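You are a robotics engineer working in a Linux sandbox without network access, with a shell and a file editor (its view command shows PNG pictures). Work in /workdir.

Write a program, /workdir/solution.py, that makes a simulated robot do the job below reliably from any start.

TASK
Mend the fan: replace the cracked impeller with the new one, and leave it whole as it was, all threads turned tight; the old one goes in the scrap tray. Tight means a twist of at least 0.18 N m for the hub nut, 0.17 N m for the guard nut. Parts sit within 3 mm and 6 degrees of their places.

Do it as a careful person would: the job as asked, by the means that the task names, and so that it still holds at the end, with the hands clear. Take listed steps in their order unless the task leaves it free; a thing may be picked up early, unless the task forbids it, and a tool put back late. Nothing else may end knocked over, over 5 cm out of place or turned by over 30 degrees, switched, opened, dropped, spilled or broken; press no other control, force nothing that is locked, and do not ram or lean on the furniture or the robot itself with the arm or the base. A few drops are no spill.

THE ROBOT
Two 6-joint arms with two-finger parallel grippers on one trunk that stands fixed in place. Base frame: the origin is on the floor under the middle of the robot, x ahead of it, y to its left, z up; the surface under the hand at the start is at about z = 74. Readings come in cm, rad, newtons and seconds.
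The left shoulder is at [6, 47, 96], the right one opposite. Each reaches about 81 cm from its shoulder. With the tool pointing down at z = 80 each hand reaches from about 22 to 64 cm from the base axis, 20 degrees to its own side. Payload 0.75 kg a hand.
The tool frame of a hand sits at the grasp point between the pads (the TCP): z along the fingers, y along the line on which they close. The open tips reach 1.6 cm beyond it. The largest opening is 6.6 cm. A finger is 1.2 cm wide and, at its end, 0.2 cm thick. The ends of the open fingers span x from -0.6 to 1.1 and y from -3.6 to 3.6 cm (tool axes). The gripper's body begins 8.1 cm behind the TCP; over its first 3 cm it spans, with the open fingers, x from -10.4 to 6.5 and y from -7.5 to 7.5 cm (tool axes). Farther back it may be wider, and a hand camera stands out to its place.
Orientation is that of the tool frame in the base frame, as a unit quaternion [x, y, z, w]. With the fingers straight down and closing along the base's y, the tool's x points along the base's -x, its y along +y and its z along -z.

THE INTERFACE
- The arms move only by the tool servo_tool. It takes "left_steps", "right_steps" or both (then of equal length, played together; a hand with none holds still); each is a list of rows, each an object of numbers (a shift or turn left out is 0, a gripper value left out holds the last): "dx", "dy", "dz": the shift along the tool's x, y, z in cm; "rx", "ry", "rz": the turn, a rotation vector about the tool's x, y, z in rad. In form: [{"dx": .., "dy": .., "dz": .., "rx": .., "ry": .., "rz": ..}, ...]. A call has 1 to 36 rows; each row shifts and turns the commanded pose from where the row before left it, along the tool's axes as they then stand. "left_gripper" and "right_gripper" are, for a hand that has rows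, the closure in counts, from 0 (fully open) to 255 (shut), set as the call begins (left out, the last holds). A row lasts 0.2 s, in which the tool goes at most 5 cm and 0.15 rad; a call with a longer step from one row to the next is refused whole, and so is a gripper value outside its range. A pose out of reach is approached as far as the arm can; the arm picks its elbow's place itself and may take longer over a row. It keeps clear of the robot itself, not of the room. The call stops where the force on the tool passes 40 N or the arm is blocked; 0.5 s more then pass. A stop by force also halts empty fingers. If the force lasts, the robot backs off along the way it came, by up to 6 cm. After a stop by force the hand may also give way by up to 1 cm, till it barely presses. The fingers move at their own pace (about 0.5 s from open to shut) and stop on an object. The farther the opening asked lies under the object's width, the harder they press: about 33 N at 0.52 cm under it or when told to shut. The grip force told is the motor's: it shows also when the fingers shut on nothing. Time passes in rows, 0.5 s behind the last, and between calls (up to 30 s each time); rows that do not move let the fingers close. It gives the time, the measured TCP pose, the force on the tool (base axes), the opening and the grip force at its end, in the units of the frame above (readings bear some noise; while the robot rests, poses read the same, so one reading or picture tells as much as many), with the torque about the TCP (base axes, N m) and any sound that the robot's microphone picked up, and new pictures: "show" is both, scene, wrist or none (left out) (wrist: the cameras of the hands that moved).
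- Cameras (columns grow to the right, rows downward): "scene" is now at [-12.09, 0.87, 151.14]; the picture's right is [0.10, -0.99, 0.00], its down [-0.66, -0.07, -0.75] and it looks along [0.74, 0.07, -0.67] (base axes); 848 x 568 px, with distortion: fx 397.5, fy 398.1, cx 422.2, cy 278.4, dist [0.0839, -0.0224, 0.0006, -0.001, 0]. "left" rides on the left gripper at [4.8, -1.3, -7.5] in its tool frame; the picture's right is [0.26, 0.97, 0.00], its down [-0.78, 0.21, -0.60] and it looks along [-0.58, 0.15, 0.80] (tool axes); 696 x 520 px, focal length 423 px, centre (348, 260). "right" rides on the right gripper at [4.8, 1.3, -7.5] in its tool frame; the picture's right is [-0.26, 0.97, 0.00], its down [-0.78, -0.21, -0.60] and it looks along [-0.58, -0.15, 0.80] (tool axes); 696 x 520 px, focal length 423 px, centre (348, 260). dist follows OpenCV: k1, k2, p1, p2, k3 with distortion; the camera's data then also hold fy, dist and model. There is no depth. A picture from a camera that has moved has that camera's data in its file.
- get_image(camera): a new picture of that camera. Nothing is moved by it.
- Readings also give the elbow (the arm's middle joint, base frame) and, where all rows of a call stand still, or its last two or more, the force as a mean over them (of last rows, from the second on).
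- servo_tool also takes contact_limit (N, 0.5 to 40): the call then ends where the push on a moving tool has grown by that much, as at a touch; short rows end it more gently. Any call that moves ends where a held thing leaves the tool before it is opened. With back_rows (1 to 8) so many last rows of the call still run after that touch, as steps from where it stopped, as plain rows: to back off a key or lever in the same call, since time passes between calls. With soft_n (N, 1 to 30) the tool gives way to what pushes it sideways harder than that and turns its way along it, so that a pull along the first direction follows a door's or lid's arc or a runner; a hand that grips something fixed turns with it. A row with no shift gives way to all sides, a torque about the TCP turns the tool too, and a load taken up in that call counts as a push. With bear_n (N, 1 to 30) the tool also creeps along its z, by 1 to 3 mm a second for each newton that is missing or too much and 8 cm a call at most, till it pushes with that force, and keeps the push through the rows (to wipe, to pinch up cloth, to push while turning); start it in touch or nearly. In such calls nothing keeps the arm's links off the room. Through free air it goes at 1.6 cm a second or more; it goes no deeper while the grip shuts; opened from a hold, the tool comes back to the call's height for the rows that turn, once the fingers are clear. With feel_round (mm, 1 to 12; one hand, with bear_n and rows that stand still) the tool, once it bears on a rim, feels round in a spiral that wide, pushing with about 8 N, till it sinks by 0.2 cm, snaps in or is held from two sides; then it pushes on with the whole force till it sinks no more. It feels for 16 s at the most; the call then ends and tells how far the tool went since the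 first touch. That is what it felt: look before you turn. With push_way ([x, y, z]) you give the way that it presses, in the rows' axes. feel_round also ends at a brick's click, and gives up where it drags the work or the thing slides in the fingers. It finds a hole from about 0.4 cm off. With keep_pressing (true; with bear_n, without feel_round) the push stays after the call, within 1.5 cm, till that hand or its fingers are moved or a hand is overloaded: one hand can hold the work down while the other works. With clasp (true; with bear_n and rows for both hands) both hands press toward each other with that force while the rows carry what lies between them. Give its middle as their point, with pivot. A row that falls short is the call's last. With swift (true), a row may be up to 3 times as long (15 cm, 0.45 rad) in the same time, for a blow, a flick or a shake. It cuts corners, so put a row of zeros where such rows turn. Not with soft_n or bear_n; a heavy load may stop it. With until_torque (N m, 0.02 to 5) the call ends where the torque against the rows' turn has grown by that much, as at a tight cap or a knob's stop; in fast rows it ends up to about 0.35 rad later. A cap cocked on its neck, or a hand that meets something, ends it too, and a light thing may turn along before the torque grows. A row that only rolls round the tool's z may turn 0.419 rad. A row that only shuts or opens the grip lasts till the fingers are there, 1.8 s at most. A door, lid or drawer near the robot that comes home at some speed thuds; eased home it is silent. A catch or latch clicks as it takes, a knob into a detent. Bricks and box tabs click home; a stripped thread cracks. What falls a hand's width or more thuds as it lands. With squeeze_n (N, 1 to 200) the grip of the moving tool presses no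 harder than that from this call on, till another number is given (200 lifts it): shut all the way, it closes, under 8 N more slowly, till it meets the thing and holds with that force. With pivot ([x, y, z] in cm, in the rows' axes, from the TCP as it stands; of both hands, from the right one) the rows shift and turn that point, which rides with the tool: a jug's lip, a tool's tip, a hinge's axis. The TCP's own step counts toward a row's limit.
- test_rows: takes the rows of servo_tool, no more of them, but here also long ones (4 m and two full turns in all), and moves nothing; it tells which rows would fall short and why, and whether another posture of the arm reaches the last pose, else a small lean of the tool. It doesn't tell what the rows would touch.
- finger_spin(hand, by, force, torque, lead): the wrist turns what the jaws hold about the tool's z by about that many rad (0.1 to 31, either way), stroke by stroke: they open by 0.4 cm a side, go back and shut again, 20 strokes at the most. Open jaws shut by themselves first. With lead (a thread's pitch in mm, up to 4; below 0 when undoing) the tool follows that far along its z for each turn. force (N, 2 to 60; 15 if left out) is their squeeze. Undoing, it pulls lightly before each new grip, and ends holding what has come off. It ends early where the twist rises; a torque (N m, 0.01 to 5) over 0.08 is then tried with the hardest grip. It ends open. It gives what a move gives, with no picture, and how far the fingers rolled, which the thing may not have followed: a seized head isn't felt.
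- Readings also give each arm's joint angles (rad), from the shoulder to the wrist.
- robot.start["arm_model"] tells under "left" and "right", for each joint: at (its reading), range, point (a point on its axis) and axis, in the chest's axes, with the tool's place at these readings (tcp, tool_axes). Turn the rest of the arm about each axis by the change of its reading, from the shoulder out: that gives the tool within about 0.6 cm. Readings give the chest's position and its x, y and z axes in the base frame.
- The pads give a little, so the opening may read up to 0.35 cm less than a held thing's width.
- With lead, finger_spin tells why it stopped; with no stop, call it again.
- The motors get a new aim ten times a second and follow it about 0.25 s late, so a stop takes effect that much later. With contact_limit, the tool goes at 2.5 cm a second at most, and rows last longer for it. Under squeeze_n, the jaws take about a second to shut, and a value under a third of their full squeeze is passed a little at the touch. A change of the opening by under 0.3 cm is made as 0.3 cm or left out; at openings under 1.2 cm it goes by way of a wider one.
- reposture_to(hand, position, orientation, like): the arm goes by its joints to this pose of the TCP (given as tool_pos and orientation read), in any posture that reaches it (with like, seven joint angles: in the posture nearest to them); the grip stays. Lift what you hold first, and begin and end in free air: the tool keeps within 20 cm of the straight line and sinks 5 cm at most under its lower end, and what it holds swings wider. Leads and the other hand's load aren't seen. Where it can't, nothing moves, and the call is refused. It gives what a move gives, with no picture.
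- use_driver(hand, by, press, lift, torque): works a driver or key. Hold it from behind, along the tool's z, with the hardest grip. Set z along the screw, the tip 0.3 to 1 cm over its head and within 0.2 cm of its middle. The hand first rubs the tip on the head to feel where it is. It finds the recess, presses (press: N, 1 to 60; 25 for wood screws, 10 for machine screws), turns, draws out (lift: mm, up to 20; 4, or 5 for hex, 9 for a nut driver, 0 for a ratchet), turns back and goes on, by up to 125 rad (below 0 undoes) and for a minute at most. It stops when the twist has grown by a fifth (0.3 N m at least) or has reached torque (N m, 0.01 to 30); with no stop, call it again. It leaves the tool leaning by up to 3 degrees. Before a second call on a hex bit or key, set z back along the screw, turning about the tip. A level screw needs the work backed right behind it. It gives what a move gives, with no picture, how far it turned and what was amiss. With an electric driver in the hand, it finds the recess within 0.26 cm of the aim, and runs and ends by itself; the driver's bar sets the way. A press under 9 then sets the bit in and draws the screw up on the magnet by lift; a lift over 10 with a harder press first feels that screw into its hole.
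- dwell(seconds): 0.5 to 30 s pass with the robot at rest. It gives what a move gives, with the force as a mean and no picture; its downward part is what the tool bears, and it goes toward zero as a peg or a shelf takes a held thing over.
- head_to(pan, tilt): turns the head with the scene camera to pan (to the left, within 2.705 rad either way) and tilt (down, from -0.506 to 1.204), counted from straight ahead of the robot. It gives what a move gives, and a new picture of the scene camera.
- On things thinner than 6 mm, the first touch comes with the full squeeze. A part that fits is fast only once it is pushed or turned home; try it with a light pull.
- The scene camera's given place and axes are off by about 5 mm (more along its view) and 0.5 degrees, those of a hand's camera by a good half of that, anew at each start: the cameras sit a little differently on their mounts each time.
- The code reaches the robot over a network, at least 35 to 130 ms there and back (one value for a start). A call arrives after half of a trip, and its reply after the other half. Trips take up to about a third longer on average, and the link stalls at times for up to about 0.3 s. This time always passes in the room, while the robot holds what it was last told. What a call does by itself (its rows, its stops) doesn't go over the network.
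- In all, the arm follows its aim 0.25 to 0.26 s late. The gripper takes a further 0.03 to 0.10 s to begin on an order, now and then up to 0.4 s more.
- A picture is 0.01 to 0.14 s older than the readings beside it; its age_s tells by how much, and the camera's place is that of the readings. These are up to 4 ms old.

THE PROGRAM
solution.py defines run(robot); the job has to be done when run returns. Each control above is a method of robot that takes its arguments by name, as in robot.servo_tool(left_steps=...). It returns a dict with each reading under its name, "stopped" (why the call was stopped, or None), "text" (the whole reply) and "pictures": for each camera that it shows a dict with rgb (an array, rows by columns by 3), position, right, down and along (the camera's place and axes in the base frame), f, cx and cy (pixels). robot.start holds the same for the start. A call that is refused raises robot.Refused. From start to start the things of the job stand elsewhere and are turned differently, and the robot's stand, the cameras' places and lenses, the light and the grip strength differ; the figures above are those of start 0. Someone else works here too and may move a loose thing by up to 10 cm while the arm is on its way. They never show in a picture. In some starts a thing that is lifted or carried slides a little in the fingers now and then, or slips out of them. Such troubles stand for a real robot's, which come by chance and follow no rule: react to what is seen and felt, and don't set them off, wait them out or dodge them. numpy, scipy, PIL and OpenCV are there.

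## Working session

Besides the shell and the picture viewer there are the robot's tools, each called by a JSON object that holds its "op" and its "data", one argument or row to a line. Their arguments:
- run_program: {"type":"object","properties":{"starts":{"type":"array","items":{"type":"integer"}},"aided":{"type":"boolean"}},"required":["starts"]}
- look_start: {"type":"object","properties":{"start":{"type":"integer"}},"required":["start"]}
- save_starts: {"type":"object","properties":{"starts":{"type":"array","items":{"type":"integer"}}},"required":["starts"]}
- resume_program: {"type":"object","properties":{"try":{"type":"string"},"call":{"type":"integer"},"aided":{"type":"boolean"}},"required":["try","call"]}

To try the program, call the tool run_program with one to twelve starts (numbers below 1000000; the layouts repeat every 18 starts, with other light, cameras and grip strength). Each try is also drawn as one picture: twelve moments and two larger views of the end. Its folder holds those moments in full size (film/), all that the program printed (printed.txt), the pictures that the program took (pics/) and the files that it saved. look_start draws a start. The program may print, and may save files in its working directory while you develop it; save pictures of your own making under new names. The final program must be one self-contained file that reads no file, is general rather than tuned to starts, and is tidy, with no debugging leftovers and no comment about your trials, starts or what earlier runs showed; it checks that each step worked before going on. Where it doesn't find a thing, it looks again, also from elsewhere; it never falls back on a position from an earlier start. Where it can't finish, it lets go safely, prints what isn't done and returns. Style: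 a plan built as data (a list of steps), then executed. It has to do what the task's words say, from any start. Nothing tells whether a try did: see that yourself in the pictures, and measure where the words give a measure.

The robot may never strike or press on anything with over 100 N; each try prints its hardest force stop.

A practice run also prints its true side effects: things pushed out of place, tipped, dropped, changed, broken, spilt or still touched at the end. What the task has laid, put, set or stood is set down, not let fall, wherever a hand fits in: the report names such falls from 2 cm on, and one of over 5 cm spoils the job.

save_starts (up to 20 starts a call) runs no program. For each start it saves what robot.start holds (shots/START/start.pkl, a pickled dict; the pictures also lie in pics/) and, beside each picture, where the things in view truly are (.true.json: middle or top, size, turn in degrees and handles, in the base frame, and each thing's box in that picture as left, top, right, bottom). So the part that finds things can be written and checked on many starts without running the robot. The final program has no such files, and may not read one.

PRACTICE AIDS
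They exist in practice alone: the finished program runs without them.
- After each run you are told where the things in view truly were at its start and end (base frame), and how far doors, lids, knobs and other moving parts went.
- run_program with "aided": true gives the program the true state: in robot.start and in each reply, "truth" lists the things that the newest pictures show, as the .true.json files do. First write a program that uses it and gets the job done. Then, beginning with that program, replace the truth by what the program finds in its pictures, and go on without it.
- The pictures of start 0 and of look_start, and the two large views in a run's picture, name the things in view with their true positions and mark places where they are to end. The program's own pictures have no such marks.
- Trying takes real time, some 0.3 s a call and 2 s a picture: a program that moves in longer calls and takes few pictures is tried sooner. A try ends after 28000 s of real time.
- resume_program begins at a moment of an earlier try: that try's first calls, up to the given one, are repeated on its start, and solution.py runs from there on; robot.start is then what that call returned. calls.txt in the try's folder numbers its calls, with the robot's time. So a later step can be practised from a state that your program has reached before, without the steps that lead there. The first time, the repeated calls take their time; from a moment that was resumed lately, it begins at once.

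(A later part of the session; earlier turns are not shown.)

```bash
cd /workdir && ls -la . dev runs v && wc -l dev/*.py
```

```text
.:
total 44
drwxr-xr-x  8 agent agent 4096 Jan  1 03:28 .
drwxr-xr-x 22 root  root  4096 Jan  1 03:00 ..
drwxr-xr-x  2 agent agent 4096 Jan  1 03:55 dev
drwxr-xr-x  2 agent agent 4096 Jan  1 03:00 pics
drwxr-xr-x 13 agent agent 4096 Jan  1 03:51 runs
drwxr-xr-x 20 agent agent 4096 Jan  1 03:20 shots
-rw-r--r--  1 agent agent 7752 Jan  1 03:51 solution.py
drwxr-xr-x  3 agent agent 4096 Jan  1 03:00 start0
drwxr-xr-x  2 agent agent 4096 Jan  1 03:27 v

dev:
total 112
drwxr-xr-x 2 agent agent 4096 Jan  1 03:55 .
drwxr-xr-x 8 agent agent 4096 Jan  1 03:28 ..
-rw-r--r-- 1 agent agent  842 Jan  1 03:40 a1.py
-rw-r--r-- 1 agent agent 1010 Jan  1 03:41 a2.py
-rw-r--r-- 1 agent agent 1388 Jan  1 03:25 e1.py
-rw-r--r-- 1 agent agent 1780 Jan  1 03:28 e2.py
-rw-r--r-- 1 agent agent  765 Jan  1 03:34 e3.py
-rw-r--r-- 1 agent agent 1526 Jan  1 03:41 e4.py
-rw-r--r-- 1 agent agent  978 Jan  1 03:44 e5.py
-rw-r--r-- 1 agent agent 1083 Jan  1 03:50 e6.py
-rw-r--r-- 1 agent agent 1151 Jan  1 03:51 e7.py
-rw-r--r-- 1 agent agent 1105 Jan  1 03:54 f1.py
-rw-r--r-- 1 agent agent 1631 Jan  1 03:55 f2.py
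-rw-r--r-- 1 agent agent 2939 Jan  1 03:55 f3.py
-rw-r--r-- 1 agent agent  980 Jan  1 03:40 kin0.py
-rw-r--r-- 1 agent agent  518 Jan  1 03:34 ld.py
-rw-r--r-- 1 agent agent 2144 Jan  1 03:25 lib0.py
-rw-r--r-- 1 agent agent 1960 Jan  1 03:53 m1.py
-rw-r--r-- 1 agent agent 4696 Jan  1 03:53 m2.py
-rw-r--r-- 1 agent agent 1920 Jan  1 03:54 m3.py
-rw-r--r-- 1 agent agent  676 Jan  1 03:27 mont.py
-rw-r--r-- 1 agent agent 3479 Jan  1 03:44 mot1.py
-rw-r--r-- 1 agent agent 3502 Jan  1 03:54 poses.pkl
-rw-r--r-- 1 agent agent  842 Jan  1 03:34 rec.py
-rw-r--r-- 1 agent agent 1392 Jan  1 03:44 sh.py
-rw-r--r-- 1 agent agent 1595 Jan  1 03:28 top.py
-rw-r--r-- 1 agent agent 1300 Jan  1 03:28 vis0.py

runs:
total 52
drwxr-xr-x 13 agent agent 4096 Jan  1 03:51 .
drwxr-xr-x  8 agent agent 4096 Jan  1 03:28 ..
drwxr-xr-x  4 agent agent 4096 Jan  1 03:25 002_start3
drwxr-xr-x  4 agent agent 4096 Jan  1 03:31 003_start3
drwxr-xr-x  4 agent agent 4096 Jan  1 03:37 004_start3
drwxr-xr-x  4 agent agent 4096 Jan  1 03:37 004_start6
drwxr-xr-x  4 agent agent 4096 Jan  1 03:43 005_start3
drwxr-xr-x  4 agent agent 4096 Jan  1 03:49 006_start1
drwxr-xr-x  4 agent agent 4096 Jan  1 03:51 007_start1
drwxr-xr-x  4 agent agent 4096 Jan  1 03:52 008_start1
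drwxr-xr-x  4 agent agent 4096 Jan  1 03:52 008_start12
drwxr-xr-x  4 agent agent 4096 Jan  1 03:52 008_start8
drwxr-xr-x  4 agent agent 4096 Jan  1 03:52 008_start9

v:
total 17668
drwxr-xr-x 2 agent agent    4096 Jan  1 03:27 .
drwxr-xr-x 8 agent agent    4096 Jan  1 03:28 ..
-rw-r--r-- 1 agent agent  983052 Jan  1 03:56 a.png
-rw-r--r-- 1 agent agent 2649418 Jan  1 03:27 b.png
-rw-r--r-- 1 agent agent 3781697 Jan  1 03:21 l1.png
-rw-r--r-- 1 agent agent 3692826 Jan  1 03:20 sc0.png
-rw-r--r-- 1 agent agent 3293579 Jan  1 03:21 sc1.png
-rw-r--r-- 1 agent agent 3667327 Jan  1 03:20 sc2.png
   14 dev/a1.py
   18 dev/a2.py
   26 dev/e1.py
   43 dev/e2.py
   17 dev/e3.py
   33 dev/e4.py
   22 dev/e5.py
   24 dev/e6.py
   24 dev/e7.py
   22 dev/f1.py
   27 dev/f2.py
   60 dev/f3.py
   22 dev/kin0.py
   13 dev/ld.py
   49 dev/lib0.py
   36 dev/m1.py
   79 dev/m2.py
   30 dev/m3.py
   14 dev/mont.py
   62 dev/mot1.py
   19 dev/rec.py
   20 dev/sh.py
   28 dev/top.py
   25 dev/vis0.py
  727 total
```

```bash
cd /workdir && cat dev/rec.py dev/kin0.py dev/mot1.py dev/e6.py dev/e7.py
```

```text
import pickle as _pk, cv2 as _cv, os as _os
class Recorder:
    """Development only: logs every call and reply."""
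    def __init__(self, robot):
        self._r, self.start, self.Refused, self.n = robot, robot.start, robot.Refused, 0
        self._f = open('rec.pkl', 'wb'); self._put('start', {}, robot.start)
    def _put(self, name, kw, r):
        r = dict(r)
        if r.get('pictures'):
            r['pictures'] = {c: dict(p, rgb=_cv.imencode('.png', p['rgb'])[1]) for c, p in r['pictures'].items()}
        _pk.dump((name, kw, r), self._f); self._f.flush()
    def note(self, *a):
        _pk.dump(('note', a, {}), self._f); self._f.flush()
    def __getattr__(self, name):
        def call(**kw):
            r = getattr(self._r, name)(**kw); self.n += 1
            self._put(name, kw, r)
            return r
        return call
import numpy as np
from scipy.spatial.transform import Rotation as Rot
J=[0,1,3,4,5,6]
class Kin:
    def __init__(s,m):
        s.at=np.array(m['at'])[J]; s.pt=np.array(m['point'])[J]+[0,0,96]; s.ax=np.array(m['axis'])[J]; s.ax/=np.linalg.norm(s.ax,axis=1)[:,None]
        s.tcp=np.array(m['tcp'])+[0,0,96]; s.R=Rot.from_matrix(np.array(m['tool_axes']).T).as_matrix()
    def fk(s,q):
        R=np.eye(3);t=np.zeros(3);A=[];P=[]
        for i in range(6):
            A.append(R@s.ax[i]);P.append(R@s.pt[i]+t)
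            r=Rot.from_rotvec(s.ax[i]*(q[i]-s.at[i])).as_matrix()
            t=t+R@(s.pt[i]-r@s.pt[i]);R=R@r
        p=R@s.tcp+t;A=np.array(A);P=np.array(P)
        return p,R@s.R,np.vstack([np.cross(A,p-P).T,A.T])
    def ik(s,p,R,q):
        q=np.array(q,float)
        for i in range(30):
            p0,R0,Jm=s.fk(q); e=np.r_[p-p0,Rot.from_matrix(R@R0.T).as_rotvec()]
            if np.abs(e).max()<1e-6:break
            q+=np.linalg.solve(Jm,e)
        return q
import numpy as np, cv2
from scipy.spatial.transform import Rotation as Rot
np.set_printoptions(precision=2, suppress=True, linewidth=200)
J=[0,1,3,4,5,6]
BAND=np.array([6,-13,10,8,8,9])*1e-3
def rot(v): return Rot.from_rotvec(v).as_matrix()
def rotvec(R): return Rot.from_matrix(R).as_rotvec()
def down(yaw=0.0): return rot([0,0,yaw]) @ np.diag([-1., 1., -1.])
def counts(w): return int(round(np.clip(255*(1-w/6.6),0,255)))
class Arm:
    def __init__(self, robot, side):
        self.robot, self.side = robot, side
        self.K=Kin(robot.start['arm_model'][side])
        self.take(robot.start); self.sync()
    def take(self, r):
        s = self.side; self.r = r
        self.q = np.array(r[s+'_joint angles'])[J]
        self.p = np.array(r[s+'_tool_pos'], float)
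        self.R = Rot.from_quat(r[s+'_orientation']).as_matrix()
        self.F = np.array(r[s+'_wrist_force']); self.T=np.array(r[s+'_torque']); self.w=r[s+'_opening']
        return r
    def sync(self): self.cp, self.cR = self.p.copy(), self.R.copy()
    def rows(self, poses):
        out=[]
        for p,R in poses:
            out.append(dict(zip(('dx','dy','dz','rx','ry','rz'), map(float,[*(self.cR.T@(p-self.cp)),*rotvec(self.cR.T@R)])))); self.cp,self.cR=p,R
        return out
    def play(self, poses, width=None, **kw):
        rows=self.rows(poses)
        while rows:
            a = {self.side+'_steps': rows[:36]}; rows = rows[36:]
            if width is not None: a[self.side+'_gripper'] = counts(width)
            r = self.take(self.robot.servo_tool(**a, **kw))
            if r['stopped'] or kw.get('bear_n') or kw.get('soft_n'): self.sync(); break
        return r
    def line(self,p,R,step=3.0,turn=0.13):
        rv=rotvec(self.cR.T@R)
        n=int(max(1,np.ceil(np.linalg.norm(p-self.cp)/step),np.ceil(np.linalg.norm(rv)/turn)))
        return [(self.cp+(p-self.cp)*k/n,self.cR@rot(rv*k/n)) for k in range(1,n+1)]
    def go(self,p=None,R=None,step=3.0,hold=0,turn=0.13,**kw):
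        p=self.cp if p is None else np.array(p,float); R=self.cR if R is None else R
        return self.play(self.line(p,R,step,turn)+[(p,R)]*hold,**kw)
    def settle(self,p,R=None,tol=0.1,n=3,step=3.0,**kw):
        p=np.array(p,float); R=self.cR if R is None else R
        for k in range(n):
            Jm=self.K.fk(self.K.ik(p,R,self.q))[2]
            d=[Jm@(BAND*1.5*(1-0.08*i)*(-1)**i) for i in range(10)]
            self.play(self.line(p,R,step)+[(p+e[:3],rot(e[3:])@R) for e in d]+[(p,R)],**kw)
            self.sync()
            if np.linalg.norm(self.p-p)<tol and np.linalg.norm(rotvec(R@self.R.T))<0.01: break
        self.show('settle%d'%k,p,R)
    def show(self, tag, p=None,R=None):
        r, s = self.r, self.side
        p=self.cp if p is None else p; R=self.cR if R is None else R
        print(tag, '#',getattr(self.robot,'n',0),'t', r['time_s'], 'p', self.p, 'err', self.p-p, 'rot', np.degrees(rotvec(self.R @ R.T)).round(1), 'q6 %.2f'%self.q[5],
              'F', self.F, 'T', self.T, 'w', self.w, r[s+'_grip_force'], r['stopped'] or '', r['text'].split('head pan')[1].split('\n',1)[1:] , flush=True)
    def look(self,tag=''):
        r=self.robot.get_image(camera=self.side); self.truth=r.get('truth'); self.robot.note('pic',tag)
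        return r['pictures'][self.side]
def things(tr, name): return [t for t in tr if t['name'] == name]
def truth(tr,*names):
    print('   truth',[(t['name'],t.get('centre'),t['yaw'],t.get('tilt')) for t in tr or [] if t['name'] in names])
def roll(L,q6,width,dz=0,pre=1,**kw):
    a=-(q6-L.q[5]); n=int(np.ceil(abs(a)/0.415)); p,R=L.cp,L.cR
    return L.play([(p,R)]*pre+[(p+[0,0,dz*k/n],R@rot([0,0,a*k/n])) for k in range(1,n+1)],width=width,**kw)
def run(robot):
    robot=Recorder(robot)
    L, Rr = Arm(robot,'left'), Arm(robot,'right')
    S = robot.start
    Rr.go([30,-35,105], down(0))
    R=down(-0.8)
    c=np.array(things(S['truth'],'guard nut')[1]['centre'])+[0,0,1.1]
    c=np.array([34.4,28.1,86.5])
    L.settle(c+[0,0,4],R,width=3.6)
    L.settle(c+[0,0,0.5],R)
    for k in range(12):
        roll(L,-2.85,3.6); L.show('back')
        roll(L,2.85,0,dz=0.09); L.show('turn')
        L.look('turn'); truth(L.truth,'guard nut')
        if k>=5:
            p0=L.cp.copy(); z0=L.p[2]
            L.go(L.cp+[0,0,1.2],step=0.6); L.show('pull')
            if L.p[2]-z0>0.5: break
            L.go(p0)
    L.go(L.cp+[0,0,2],step=0.5); L.show('lift'); L.look('lift'); truth(L.truth,'guard nut','fan frame')
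    L.go(L.cp+[0,0,2.5],step=0.5); L.show('lift'); L.look('lift'); truth(L.truth,'guard nut','fan frame')
def run(robot):
    robot=Recorder(robot)
    L, Rr = Arm(robot,'left'), Arm(robot,'right')
    S = robot.start
    Rr.go([30,-35,105], down(0))
    f=np.array(things(S['truth'],'fan frame')[0]['centre']); f[2]=0
    def view(p,R,tag):
        L.go(p,R,hold=1,step=4,turn=0.148); L.look(tag)
    for yaw in (-0.6,0.6,1.7):
        view(f+rot([0,0,yaw])@[-3,0,104],down(yaw),'top')
    view(f+[0,0,104],down(0),'top')
    view(f+[0,0,104],down(-1.5),'top')
    view(f+[0,0,104],rot([0,0,-0.6])@rot([0,0.5,0])@down(0),'top')
    view(f+[0,0,94],down(-0.6),'top')
    for n in things(S['truth'],'guard nut'):
        c=np.array(n['centre'])
        view(c+[0,0,6],down(-0.6),'nut'); view(c+[0,0,6],down(0.9),'nut');  view(c+[0,0,6],down(-0.6),'nut')
    # low side views
    c=np.array(things(S['truth'],'guard nut')[1]['centre'])
    for yaw in (-1.2,-0.4):
        R=rot([0,0,yaw])@rot([0,-0.6,0])@down(0)
        view(c+rot([0,0,yaw])@[-6,0,8],R,'side'); view(c+rot([0,0,yaw])@[-5,0,1.5],R,'side');view(c+rot([0,0,yaw])@[-6,0,8],R,'side')
    for w in (6.6,5,3.6,2.4,1.2,0):
        L.go([36,45,90],down(0),width=w,hold=3); L.look('fingers %.2f'%L.w)
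```

```bash
cd /workdir && cat dev/m1.py dev/m2.py dev/m3.py dev/f2.py dev/f3.py dev/sh.py dev/ld.py dev/mont.py dev/top.py
```

```text
import sys; sys.path.insert(0,'/workdir/dev')
from sh import *
from scipy.spatial.transform import Rotation as Rot
from scipy.optimize import least_squares
from scipy import ndimage as ndi
def rot(v): return Rot.from_rotvec(v).as_matrix()
def circ(r,z,c=(0,0),n=60):
    t=np.arange(n)*2*np.pi/n
    return np.stack([c[0]+r*np.cos(t),c[1]+r*np.sin(t),0*t+z],1),np.stack([-np.sin(t),np.cos(t),0*t],1)
def seg(a,b,n=20):
    a,b=np.array(a,float),np.array(b,float);t=np.linspace(0.03,0.97,n)[:,None]
    return a+(b-a)*t,np.tile((b-a)/np.linalg.norm(b-a),(n,1))
class V:
    def __init__(s,p):
        s.p=p;s.rgb=p['rgb'];s.f=p['f'];s.c=np.array([p['cx'],p['cy']])-0.5
        fr=[t for t in p['truth'] if t['name']=='fan frame'][0]
        Rf=rot([0,0,np.radians(fr['yaw']+90)]);tf=np.r_[fr['centre'][:2],74]
        s.Rf,s.tf=Rf,tf
        U,_,Vt=np.linalg.svd(np.stack([p['right'],p['down'],p['along']],1))
        s.R=Rf.T@U@Vt;s.t=Rf.T@(p['position']-tf);s.R0,s.t0=s.R.copy(),s.t.copy()
        s.img=cv2.GaussianBlur(np.sqrt(s.rgb.astype(np.float32)+4),(0,0),0.8)
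    def proj(s,P,x=None):
        R,t=(s.R,s.t) if x is None else (rot(x[:3])@s.R,s.t+x[3:6])
        d=(P-t)@R;return s.c+s.f*d[...,:2]/d[...,2:]
    def apply(s,x): s.R,s.t=rot(x[:3])@s.R,s.t+x[3:6]
NUTS=[(9.9*np.cos(a),9.9*np.sin(a)) for a in np.radians([0,120,240])]
def draw(v,curves,k=1,g=0.7):
    im=cv2.resize((255*(v.rgb[:,:,::-1]/255.)**g).astype(np.uint8),None,fx=k,fy=k,interpolation=cv2.INTER_CUBIC)
    for P in curves:
        for u in v.proj(P):
            if abs(u).max()<2000: cv2.circle(im,tuple(np.round(((u+.5)*k-.5)*8).astype(int)),6,(0,255,0),-1,cv2.LINE_AA,3)
    return im
if __name__=='__main__':
    P=pics('runs/008_start1','left')
    cs=[circ(1.25,12.8,c,24)[0] for c in NUTS]+[circ(2,14.4)[0]]+[seg(rot([0,0,a])@[11,-11,.3],rot([0,0,a])@[11,11,.3],40)[0] for a in np.arange(4)*np.pi/2]
    mont([draw(V(P[i]),cs,1.3)[:520] for i in (5,2,10,20)],'v/a.png',2)
from m1 import *
def cyl(v,c,r,z0,z1,n=48):
    C=v.t; d=np.hypot(C[0]-c[0],C[1]-c[1]); ph=np.arctan2(C[1]-c[1],C[0]-c[0]); al=np.arccos(min(1,r/d))
    t=np.arange(n)*2*np.pi/n; near=np.cos(t-ph)>np.cos(al)
    N=np.stack([np.cos(t),np.sin(t),0*t],1)
    return N,near
def fingers(v):
    m=np.zeros((520,696),np.uint8)
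    cv2.fillPoly(m,[np.array([[0,125],[215,110],[215,185],[30,520],[0,520]]),np.array([[485,185],[452,235],[500,520],[696,520],[696,320]])],1)
    return m
def search(v,P,T,O,L,mode,w=None):
    """returns offset, weight, uv, normal"""
    u=v.proj(P);tt=v.proj(P+0.01*T)-u;tt/=np.linalg.norm(tt,axis=1)[:,None]+1e-9;n=np.stack([tt[:,1],-tt[:,0]],1)
    if O is not None:
        sg=np.sign(((v.proj(P+0.01*O)-u)*n).sum(1));n*=sg[:,None]
    s=np.arange(-L-10,L+10.01,0.5)
    xy=u[:,None,None]+n[:,None,None]*s[None,:,None,None]+tt[:,None,None]*np.array([-1.5,0,1.5])[None,None,:,None]
    xy=xy.reshape(len(u),-1,2).astype(np.float32)
    pr=cv2.remap(v.img,xy[...,0],xy[...,1],cv2.INTER_LINEAR,borderMode=cv2.BORDER_REPLICATE).reshape(len(u),len(s),3,3).mean(2)
    if mode=='cool':
        f=(pr[...,2]-pr[...,0])/(pr[...,2]+pr[...,0]); g=-np.gradient(f,axis=1)*40
    else:
        g=np.linalg.norm(np.gradient(pr,axis=1),axis=2)
        if mode=='wire':
            hw=w*v.f/((P-v.t)@v.R)[:,2]
            idx=np.arange(len(s))[None]+0*hw[:,None];rows=np.arange(len(u))[:,None]+0*idx
            g=np.sqrt(ndi.map_coordinates(g,[rows,idx-2*hw[:,None]],order=1)*ndi.map_coordinates(g,[rows,idx+2*hw[:,None]],order=1))
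    sc=g*np.exp(-0.5*(s/L)**2)*(abs(s)<=L)
    k=sc.argmax(1).clip(1,len(s)-2);i=np.arange(len(u));a,b,c=g[i,k-1],g[i,k],g[i,k+1]
    off=s[k]+0.5*np.clip(0.5*(a-c)/(a-2*b+c-1e-9),-1,1)
    ok=(u[:,0]>3)&(u[:,0]<692)&(u[:,1]>3)&(u[:,1]<516)&(((P-v.t)@v.R)[:,2]>1)
    ui=np.round(u).astype(int).clip(0,[695,519]);ok&=fingers(v)[ui[:,1],ui[:,0]]==0
    return u+n*off[:,None],n,ok*np.clip(b/0.25,0,1)
G=dict(nr=1.21,n0=11.7,n1=12.75,pz=0.3,kr=1.9,k1=14.35,k0=13.2,wr=0.09,nR=9.9)
def hidden(v,P):
    # behind shroud cylinder
    h=np.zeros(len(P),bool)
    for z in np.linspace(5,11.5,8):
        s=(z-P[:,2])/(v.t[2]-P[:,2]);Q=P+(v.t-P)*s[:,None];h|=(s>0)&(np.hypot(Q[:,0],Q[:,1])<8.8)
    return h
def model(v,G,parts):
    out=[]
    if 'nut' in parts:
        for c in NUTS:
            N,near=cyl(v,c,1.21,0,0,36);P=np.r_[np.array(c)*G['nR']/9.9,0]+N*G['nr'];P[:,2]=np.where(near,G['n0'],G['n1'])
            out.append((P,np.cross([0,0,1],N),N,'cool',np.ones(len(P),bool)))
    if 'plate' in parts:
        for a in np.arange(4)*np.pi/2:
            R=rot([0,0,a]);P,T=seg(R@[11,-11,G['pz']],R@[11,11,G['pz']],40);O=np.tile(R[:,0],(len(P),1))
            if v.t@R[:,0]>11: P[:,2]=0
            out.append((P,T,O,'cool',~hidden(v,P)))
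    if 'ring' in parts:
        for i in range(6):
            P,T=circ(G['r%d'%i],G['z%d'%i],n=int(30+10*i));out.append((P,T,None,'wire',np.ones(len(P),bool)))
    return out
def match(v,G,parts,L):
    M=model(v,G,parts);R=[search(v,P,T,O,L,m,G['wr']) for P,T,O,m,ok in M]
    return np.vstack([r[0] for r in R]),np.vstack([r[1] for r in R]),np.concatenate([r[2]*m[4] for r,m in zip(R,M)])
def pts(v,G,parts): return np.vstack([m[0] for m in model(v,G,parts)])
def fit(v,G,parts,Ls):
    for L in Ls:
        q,n,w=match(v,G,parts,L);P=pts(v,G,parts);k=w>0.05
        f=lambda x:np.r_[(((v.proj(P[k],x)-q[k])*n[k]).sum(1))*w[k],x[:3]*30,x[3:]*1]
        s=least_squares(f,np.zeros(6),loss='cauchy',f_scale=max(0.5,L/5));v.apply(s.x)
    return np.median(abs(s.fun)),k.sum()
if __name__=='__main__':
    P=pics('runs/008_start1','left');Vs=[V(P[i]) for i in (0,1,2,3,4,5,10,11,13,14,16,19)]
    for v in Vs: print(fit(v,G,('nut','plate'),(30,25,20,12,8,4,3)),np.degrees(Rot.from_matrix(v.Rf@v.R@v.R0.T@v.Rf.T).as_rotvec()),v.Rf@(v.t-v.t0))
    pickle.dump([(v.R,v.t) for v in Vs],open('dev/poses.pkl','wb'))
    rs=np.arange(2,9.5,0.04);zs=np.arange(9,14.5,0.04);A=np.zeros((len(zs),len(rs)));W=A.copy()
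    t=np.linspace(0,2*np.pi,90,endpoint=False)
    for v in Vs[:8]:
        g=v.img.sum(2);g=cv2.GaussianBlur(g,(0,0),1.5)-cv2.GaussianBlur(g,(0,0),5);g=np.clip(g,-2,2);fm=fingers(v)
        for a in t:
            Pp=np.stack(np.broadcast_arrays(rs[None]*np.cos(a),rs[None]*np.sin(a),zs[:,None]),-1);u=v.proj(Pp).astype(np.float32)
            ok=cv2.remap(1-fm,u[...,0],u[...,1],0);A+=cv2.remap(g,u[...,0],u[...,1],1)*ok;W+=ok
    A=-A/W;im=cv2.resize(cv2.applyColorMap(np.clip(128+A*110,0,255).astype(np.uint8),cv2.COLORMAP_JET),None,fx=5,fy=5)
    mx=ndi.maximum_filter(A,15);[print('%.2f %.2f %.2f'%(rs[j],zs[i],A[i,j])) for i,j in zip(*np.where((A==mx)&(A>0.45)))]
    cv2.imwrite('v/a.png',im[::-1])
from m2 import *
for i,(r,z) in enumerate([(2.95,13),(4.1,12.8),(5.2,12.6),(6.2,12.35),(7.28,11.8),(8.32,10.85)]): G['r%d'%i]=r;G['z%d'%i]=z
ALL=('nut','plate','ring')
def bundle(Vs,G,keys,L,parts=ALL):
    M=[match(v,G,parts,L) for v in Vs];nk=len(keys)
    def res(v,m,g,x):
        q,n,w=m;return ((v.proj(pts(v,g,parts),x)-q)*n).sum(1)*w
    H=np.zeros((nk+6*len(Vs),)*2);b=np.zeros(len(H));rr=[]
    for i,(v,m) in enumerate(zip(Vs,M)):
        r=res(v,m,G,np.zeros(6));Jm=[]
        for k in keys: g=dict(G);g[k]+=1e-4;Jm.append((res(v,m,g,np.zeros(6))-r)/1e-4)
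        for k in range(6): Jm.append((res(v,m,G,np.eye(6)[k]*1e-5)-r)/1e-5)
        Jm=np.array(Jm).T;w=1/(1+(r/max(0.4,L/5))**2);ix=np.r_[:nk,nk+6*i:nk+6*i+6]
        H[np.ix_(ix,ix)]+=Jm.T@(Jm*w[:,None]);b[ix]+=Jm.T@(r*w);rr.append(np.median(abs(r[m[2]>0.3])))
    x=-np.linalg.solve(H+np.eye(len(H))*0.5,b)
    for k,d in zip(keys,x): G[k]+=d
    for i,v in enumerate(Vs): v.apply(x[nk+6*i:nk+6*i+6])
    return np.array(rr)
def rep(v): return '%s %s'%(np.degrees(Rot.from_matrix(v.Rf@v.R@v.R0.T@v.Rf.T).as_rotvec()),v.Rf@((v.t+v.R@np.array([0,-1.9,8.8]))-(v.t0+v.R0@np.array([0,-1.9,8.8]))))
if __name__=='__main__':
    P=pics('runs/008_start1','left');idx=(0,1,2,3,4,5,6,7,8,10,11,12,13,14,16,17,19,20);Vs=[V(P[i]) for i in idx]
    for v in Vs:
        v.apply(np.r_[v.Rf.T@np.radians([-0.3,1.0,2.1]),v.Rf.T@[0.35,0.25,0]])
        fit(v,G,('nut','plate'),(15,10,6));fit(v,G,ALL,(6,4,4))
    keys=['nr','n0','pz']+['r%d'%i for i in range(6)]+['z%d'%i for i in range(6)]
    for L in (6,6,5,5,4,4,4,3,3,3,3,3,2,2,2): rr=bundle(Vs,G,keys,L)
    print({k:round(float(x),3) for k,x in G.items()})
    for i,v,r in zip(idx,Vs,rr): print(i,v.p['tag'],'%.2f'%r,rep(v))
    pickle.dump((G,[(v.R,v.t) for v in Vs],idx),open('dev/poses.pkl','wb'))
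    mont([draw(Vs[i],[m[0][m[4]] for m in model(Vs[i],G,ALL)],1.3)[:560] for i in (5,7,9,17)],'v/a.png',2)
from m1 import *
from m2 import search
import m2
m2.fingers=lambda v:np.zeros((520,696),np.uint8)
RC=np.array([[0.2562,0.9666,0],[-0.7757,0.2056,-0.5966],[-0.5768,0.1528,0.8025]]).T
class TV(V):
    def __init__(s,p,w):
        s.rgb=p['rgb'];s.f=p['f'];s.c=np.array([p['cx'],p['cy']])-0.5;s.w=w
        s.R=Rot.from_matrix(RC).as_matrix();s.t=np.array([4.826,-1.272,-7.457])
        s.img=cv2.GaussianBlur(np.sqrt(s.rgb.astype(np.float32)+4),(0,0),0.8)
F=dict(xf=0.6,xb=-0.6,z=1.6,y0=0.0,sb=0.0,t=0.15,so=0.4,sf=0.4,sbl=0.,sol=0.4,xfl=0.6,xbl=-0.6)
def fmodel(v,F):
    out=[]
    for s in(-1,1):
        k='l' if s<0 else ''
        y=s*(v.w/2+F['y0']);f=np.array([F['xf'+k],y,F['z']]);b=np.array([F['xb'+k],y,F['z']]);o=f+[0,s*F['t'],0]
        out+=[seg(f+(b-f)*.1,b+(f-b)*.1,12),seg(b+[0,0,-.1],b+np.array([-F['sb'+k],0,-1])*2,25),seg(o,o+np.array([F['sf'],s*F['so'+k],-1])*2,25)]
    return np.vstack([o[0] for o in out]),np.vstack([o[1] for o in out])
if __name__=='__main__':
    # hand-read corners, start 1
    C={6.59:[(200,127),(198,169),(483,199),(465,232)],4.99:[(237,136),(233,178),(452,191),(436,224)],3.59:[(269,145),(262,188),(424,184),(409,218)],2.42:[(295,151),(287,195),(399,178),(386,212)]}
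    p=[p for p in pics('runs/008_start1','left') if 'fingers' in p['tag']];v=TV(p[0],6.59)
    for k in range(4):
        s=-1 if k<2 else 1
        r=least_squares(lambda x:np.concatenate([v.proj(x+[0,s*w/2,0])-c[k] for w,c in C.items()]),[0,0,1.6]);print(r.x,abs(r.fun).max())
    Vs=[TV(x,float(x['tag'].split()[1])) for x in p[:4]]
    mont([draw(v,[fmodel(v,F)[0]],1.5)[150:500,150:900] for v in Vs],'v/a.png',2)
from f2 import *
import f2
F=dict(xf=0.74,xb=-0.3,z=1.6,y0=0.0,sb=0.15,yb=0.0,t=0.06,so=0.42,sf=0.2,zb=1.6)
def fmodel(v,F):
    out=[]
    for s in(-1,1):
        y=s*(v.w/2+F['y0']);f=np.array([F['xf'],y,F['z']]);b=np.array([F['xb'],y,F['zb']]);o=f+[0,s*F['t'],0]
        db=np.array([-F['sb'],s*F['yb'],-1]);do=np.array([F['sf'],s*F['so'],-1])
        out+=[seg(f+(b-f)*.1,b+(f-b)*.1,16),seg(b+db*.1,b+db*2.0,25),seg(o+do*.1,o+do*2.0,25)]
    return np.vstack([o[0] for o in out]),np.vstack([o[1] for o in out])
groups=[]
for s in range(18):
    d=pickle.load(open(f'shots/{s}/start.pkl','rb'))
    for side in ('left','right'):
        g=[TV(d['pictures'][side],6.6)]
        if side=='left' and s in (1,8,9,12): g+=[TV(x,float(x['tag'].split()[1])) for x in pics(f'runs/008_start{s}','left') if 'fingers' in x['tag']][:4]*2
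        for v in g:
            v.sg=1 if side=='left' else -1
            if side=='right': v.t=np.array([4.826,1.272,-7.457]);v.R=Rot.from_matrix((RC*np.array([[1],[-1],[1]]))*[-1,1,1]).as_matrix()
        groups.append(g)
def grid(g):
    v=g[0];best=[]
    gr=np.hypot(*np.gradient(cv2.GaussianBlur(v.img[...,0],(0,0),2.0)));gr=np.minimum(gr,0.4)
    P=fmodel(v,F)[0]
    for dx in np.arange(-.7,.71,.05):
      for dy in np.arange(-.7,.71,.05):
        for dz in np.arange(-.5,.51,.125):
            u=v.proj(P-[dx,dy,dz]);best.append((ndi.map_coordinates(gr,u.T[::-1],order=1).sum(),dx,dy,dz))
    return np.array(max(best)[1:])
def step(groups,keys,L):
    nk=len(keys);H=np.zeros((nk+6*len(groups),)*2);b=np.zeros(len(H));rr=[]
    for i,g in enumerate(groups):
        ix=np.r_[:nk,nk+6*i:nk+6*i+6]
        for v in g:
            q,n,w=search(v,*fmodel(v,F),None,L,'edge')
            res=lambda f,x:((v.proj(fmodel(v,f)[0],x)-q)*n).sum(1)*w
            r=res(F,np.zeros(6));Jm=[]
            for k in keys: f=dict(F);f[k]+=1e-4;Jm.append((res(f,np.zeros(6))-r)/1e-4)
            for k in range(6): Jm.append((res(F,np.eye(6)[k]*1e-5)-r)/1e-5)
            Jm=np.array(Jm).T;ww=1/(1+(r/max(0.3,L/5))**2)
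            H[np.ix_(ix,ix)]+=Jm.T@(Jm*ww[:,None]);b[ix]+=Jm.T@(r*ww)
        rr.append(np.median(abs(r)))
        pw=np.r_[[1/0.005**2]*3,[1/0.25**2]*3]*0.5;H[ix[nk:],ix[nk:]]+=pw;b[ix[nk:]]+=pw*X[i]
    x=-np.linalg.solve(H+np.eye(len(H))*1e-3,b)
    for k,d in zip(keys,x): F[k]+=d
    for i,g in enumerate(groups):
        X[i]+=x[nk+6*i:nk+6*i+6]
        for v in g: v.apply(x[nk+6*i:nk+6*i+6])
    return np.array(rr)
X=np.zeros((len(groups),6))
import os
use=groups
for i,g in enumerate(groups):
    X[i,3:]=grid(g)
    for v in g: v.apply(X[i])
keys=list(F)
for L in (10,10,8,8,6,6,4,4,3,3,2,2,2): rr=step(groups,keys,L)
print({k:round(float(x),3) for k,x in F.items()});print(rr)
print(np.c_[np.degrees(X[:,:3]),X[:,3:]][:12]);print(X[0::2].mean(0),X[1::2].mean(0),X.std(0))
mont([draw(v,[fmodel(v,F)[0]],1.2)[100:420,100:750] for v in groups[2][1:5:3]+groups[3]+groups[10]],'v/a.png',2)
"""python3 dev/sh.py run [first last] : montage of wrist pictures"""
import sys; sys.path.insert(0,'/workdir/dev')
from ld import *; from mont import *
def pics(run,cam=None):
    E=load(run); out=[]; n=0
    for i,(nm,kw,r) in enumerate(E):
        if nm not in('note','start'): n+=1
        if nm!='start':
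            for c,p in (r.get('pictures') or {}).items():
                tag=E[i+1][1][1] if i+1<len(E) and E[i+1][0]=='note' and E[i+1][1][0]=='pic' else ''
                if cam is None or c==cam: out.append(dict(p,tag=tag,n=n,cam=c,truth=r.get('truth')))
    return out
if __name__=='__main__':
    import argparse
    a=argparse.ArgumentParser();a.add_argument('run');a.add_argument('sel',nargs='?',default=':');a.add_argument('-c',default='0,340,100,600');a.add_argument('-s',type=float,default=1);a.add_argument('-n',type=int,default=3);a.add_argument('-t',default='');a.add_argument('-g',type=float,default=0.75);a.add_argument('-cam',default='left')
    a=a.parse_args();P=pics(a.run,a.cam);P=list(enumerate(P))
    if a.t: P=[p for p in P if any(t in p[1]['tag'] for t in a.t.split(','))]
    P=eval('P['+a.sel+']') if ':' in a.sel else [P[int(i)] for i in a.sel.split(',')]
    y0,y1,x0,x1=map(int,a.c.split(','))
    mont([(255*(p['rgb'][y0:y1,x0:x1,::-1]/255.)**a.g).astype(np.uint8) for i,p in P],'/workdir/v/a.png',a.n,a.s,[f"{i} #{p['n']} {p['tag']}" for i,p in P])
import pickle, cv2, glob, numpy as np
np.set_printoptions(precision=2, suppress=True, linewidth=200)
def load(run, decode=True):
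    d = glob.glob(f'/workdir/runs/{int(run):03d}_*')[0] if str(run).isdigit() else run
    out=[]
    with open(d+'/rec.pkl','rb') as f:
        while True:
            try: e=pickle.load(f)
            except Exception: break
            if decode:
                for p in (e[2].get('pictures') or {}).values(): p['rgb']=cv2.imdecode(p['rgb'],1)
            out.append(e)
    return out
import cv2, numpy as np, sys
def mont(ims, out, cols=2, scale=1.0, labels=None):
    o=[]
    for i,im in enumerate(ims):
        im=np.ascontiguousarray(im)
        if scale!=1: im=cv2.resize(im,None,fx=scale,fy=scale,interpolation=cv2.INTER_AREA if scale<1 else cv2.INTER_CUBIC)
        else: im=im.copy()
        if labels: cv2.putText(im,str(labels[i]),(4,16),0,.5,(0,255,255),1,cv2.LINE_AA)
        o.append(im)
    h=max(i.shape[0] for i in o); w=max(i.shape[1] for i in o)
    rows=(len(o)+cols-1)//cols
    M=np.zeros((rows*h,cols*w,3),np.uint8)
    for i,im in enumerate(o): M[i//cols*h:i//cols*h+im.shape[0], i%cols*w:i%cols*w+im.shape[1]]=im
    cv2.imwrite(out,M)
import json,pickle,numpy as np,cv2,sys
sys.path.insert(0,'dev')
from mont import *
def proj(c,P):
    d=np.asarray(P,float)-c['position']
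    x=d@c['right'];y=d@c['down'];z=d@c['along']
    x=x/z;y=y/z
    if 'dist' in c:
        k1,k2,p1,p2,k3=c['dist'];r2=x*x+y*y;g=1+k1*r2+k2*r2*r2+k3*r2**3
        x,y=x*g+2*p1*x*y+p2*(r2+2*x*x),y*g+p1*(r2+2*y*y)+2*p2*x*y
    return np.stack([c['cx']+c['f']*x,c['cy']+c.get('fy',c['f'])*y],-1)
ims=[]
for s in range(18):
    t=json.load(open(f'shots/{s}/pics/000_scene.true.json'))['things']
    d=pickle.load(open(f'shots/{s}/start.pkl','rb'))
    D=lambda x,sg=1:round(float(np.hypot(x['centre'][0]-6,x['centre'][1]-47*sg)),1)
    g=lambda n:[x for x in t if x['name']==n]
    print(s,'fan',D(g('fan frame')[0]),D(g('fan frame')[0],-1),'nuts',[(D(x),D(x,-1)) for x in g('guard nut')],'imp',D(g('new impeller')[0]),'tray',D(g('scrap tray')[0]),D(g('scrap tray')[0],-1))
    c=d['pictures']['scene'];k=3.5
    X,Y=np.meshgrid(95-np.arange(int(80*k))/k,90-np.arange(int(150*k))/k,indexing='ij')
    uv=proj(c,np.stack([X,Y,X*0+74],-1)).astype(np.float32)
    im=cv2.remap(c['rgb'][:,:,::-1].copy(),uv[...,0],uv[...,1],cv2.INTER_LINEAR)
    P=lambda x,y:(int((90-y)*k),int((95-x)*k))
    for sg in(1,-1): cv2.circle(im,P(6,47*sg),int(58*k),(0,255,0),1)
    for x in range(20,95,10): cv2.putText(im,str(x),P(x,90),0,.35,(0,255,255),1); cv2.line(im,P(x,90),P(x,87),(0,255,255))
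    for y in range(-50,90,10): cv2.putText(im,str(y),P(16,y),0,.35,(0,255,255),1); cv2.line(im,P(15,y),P(18,y),(0,255,255))
    ims.append(im)
mont(ims,'v/a.png',3,1,list(range(18)))
```

View /workdir/start0/pics/000_scene.png

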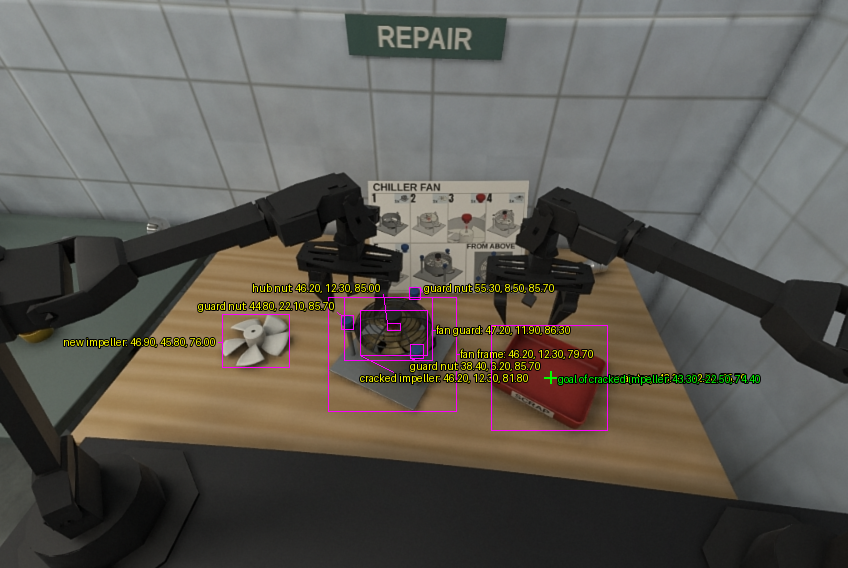

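```bash
cd /workdir && python3 dev/sh.py runs/008_start1 0,5,7,10 -c 0,520,0,696 -n 2 && nproc && free -g && cat shots/1/pics/000_scene.true.json | head -80
```

```text
2
               total        used        free      shared  buff/cache   available
Mem:               3           0           3           0           0           3
Swap:              0           0           0
{"time_s": 0.0, "things": [{"name": "fan frame", "centre": [41.7, 22.0, 79.7], "size": [22.0, 22.0, 11.4], "yaw": -71.0, "tilt": 0, "foot_top_z": [74.0, 85.4], "box": [363, 259, 467, 364]}, {"name": "new impeller", "centre": [52.4, 58.6, 76.0], "size": [15.0, 15.0, 4.1], "yaw": 141.0, "tilt": 0, "foot_top_z": [74.0, 78.1], "handles": [[52.4, 58.6, 77.3]], "box": [267, 237, 325, 279]}, {"name": "fan guard", "centre": [42.7, 22.3, 86.3], "size": [18.9, 19.5, 4.3], "yaw": -71.0, "tilt": 0, "foot_top_z": [84.1, 88.4], "handles": [[41.7, 22.0, 87.8]], "box": [368, 260, 460, 325]}, {"name": "hub nut", "centre": [41.7, 22.0, 85.0], "size": [3.0, 3.0, 2.2], "yaw": -71.0, "tilt": 0, "foot_top_z": [83.9, 86.1], "box": [407, 292, 421, 298]}, {"name": "guard nut", "centre": [51.1, 25.1, 85.7], "size": [2.5, 2.5, 2.2], "yaw": -71.0, "tilt": 0, "foot_top_z": [84.6, 86.8], "box": [409, 251, 420, 263]}, {"name": "guard nut", "centre": [34.3, 28.5, 85.7], "size": [2.5, 2.5, 2.2], "yaw": -71.0, "tilt": 0, "foot_top_z": [84.6, 86.8], "box": [365, 301, 379, 315]}, {"name": "guard nut", "centre": [39.7, 12.3, 85.7], "size": [2.5, 2.5, 2.2], "yaw": -71.0, "tilt": 0, "foot_top_z": [84.6, 86.8], "box": [450, 300, 462, 314]}, {"name": "cracked impeller", "centre": [41.7, 22.0, 81.8], "size": [15.0, 15.0, 4.1], "yaw": -71.0, "tilt": 0, "foot_top_z": [79.8, 83.9], "handles": [[41.7, 22.0, 83.1]], "box": [380, 279, 448, 324]},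 {"name": "fan scrap", "top": [37.0, -15.7, 74.4], "size": [18.8, 17.3], "yaw": -89.0}, {"name": "scrap tray", "centre": [37.0, -15.7, 75.7], "size": [20.0, 18.5, 3.5], "yaw": -89.0, "tilt": 0, "foot_top_z": [74.0, 77.5], "box": [530, 330, 648, 442]}, {"name": "leaflet", "centre": [73.5, 12.2, 87.3], "size": [42.0, 19.3, 26.5], "yaw": -105.0, "tilt": 0, "foot_top_z": [74.0, 100.5], "box": [402, 125, 590, 297]}]}
```

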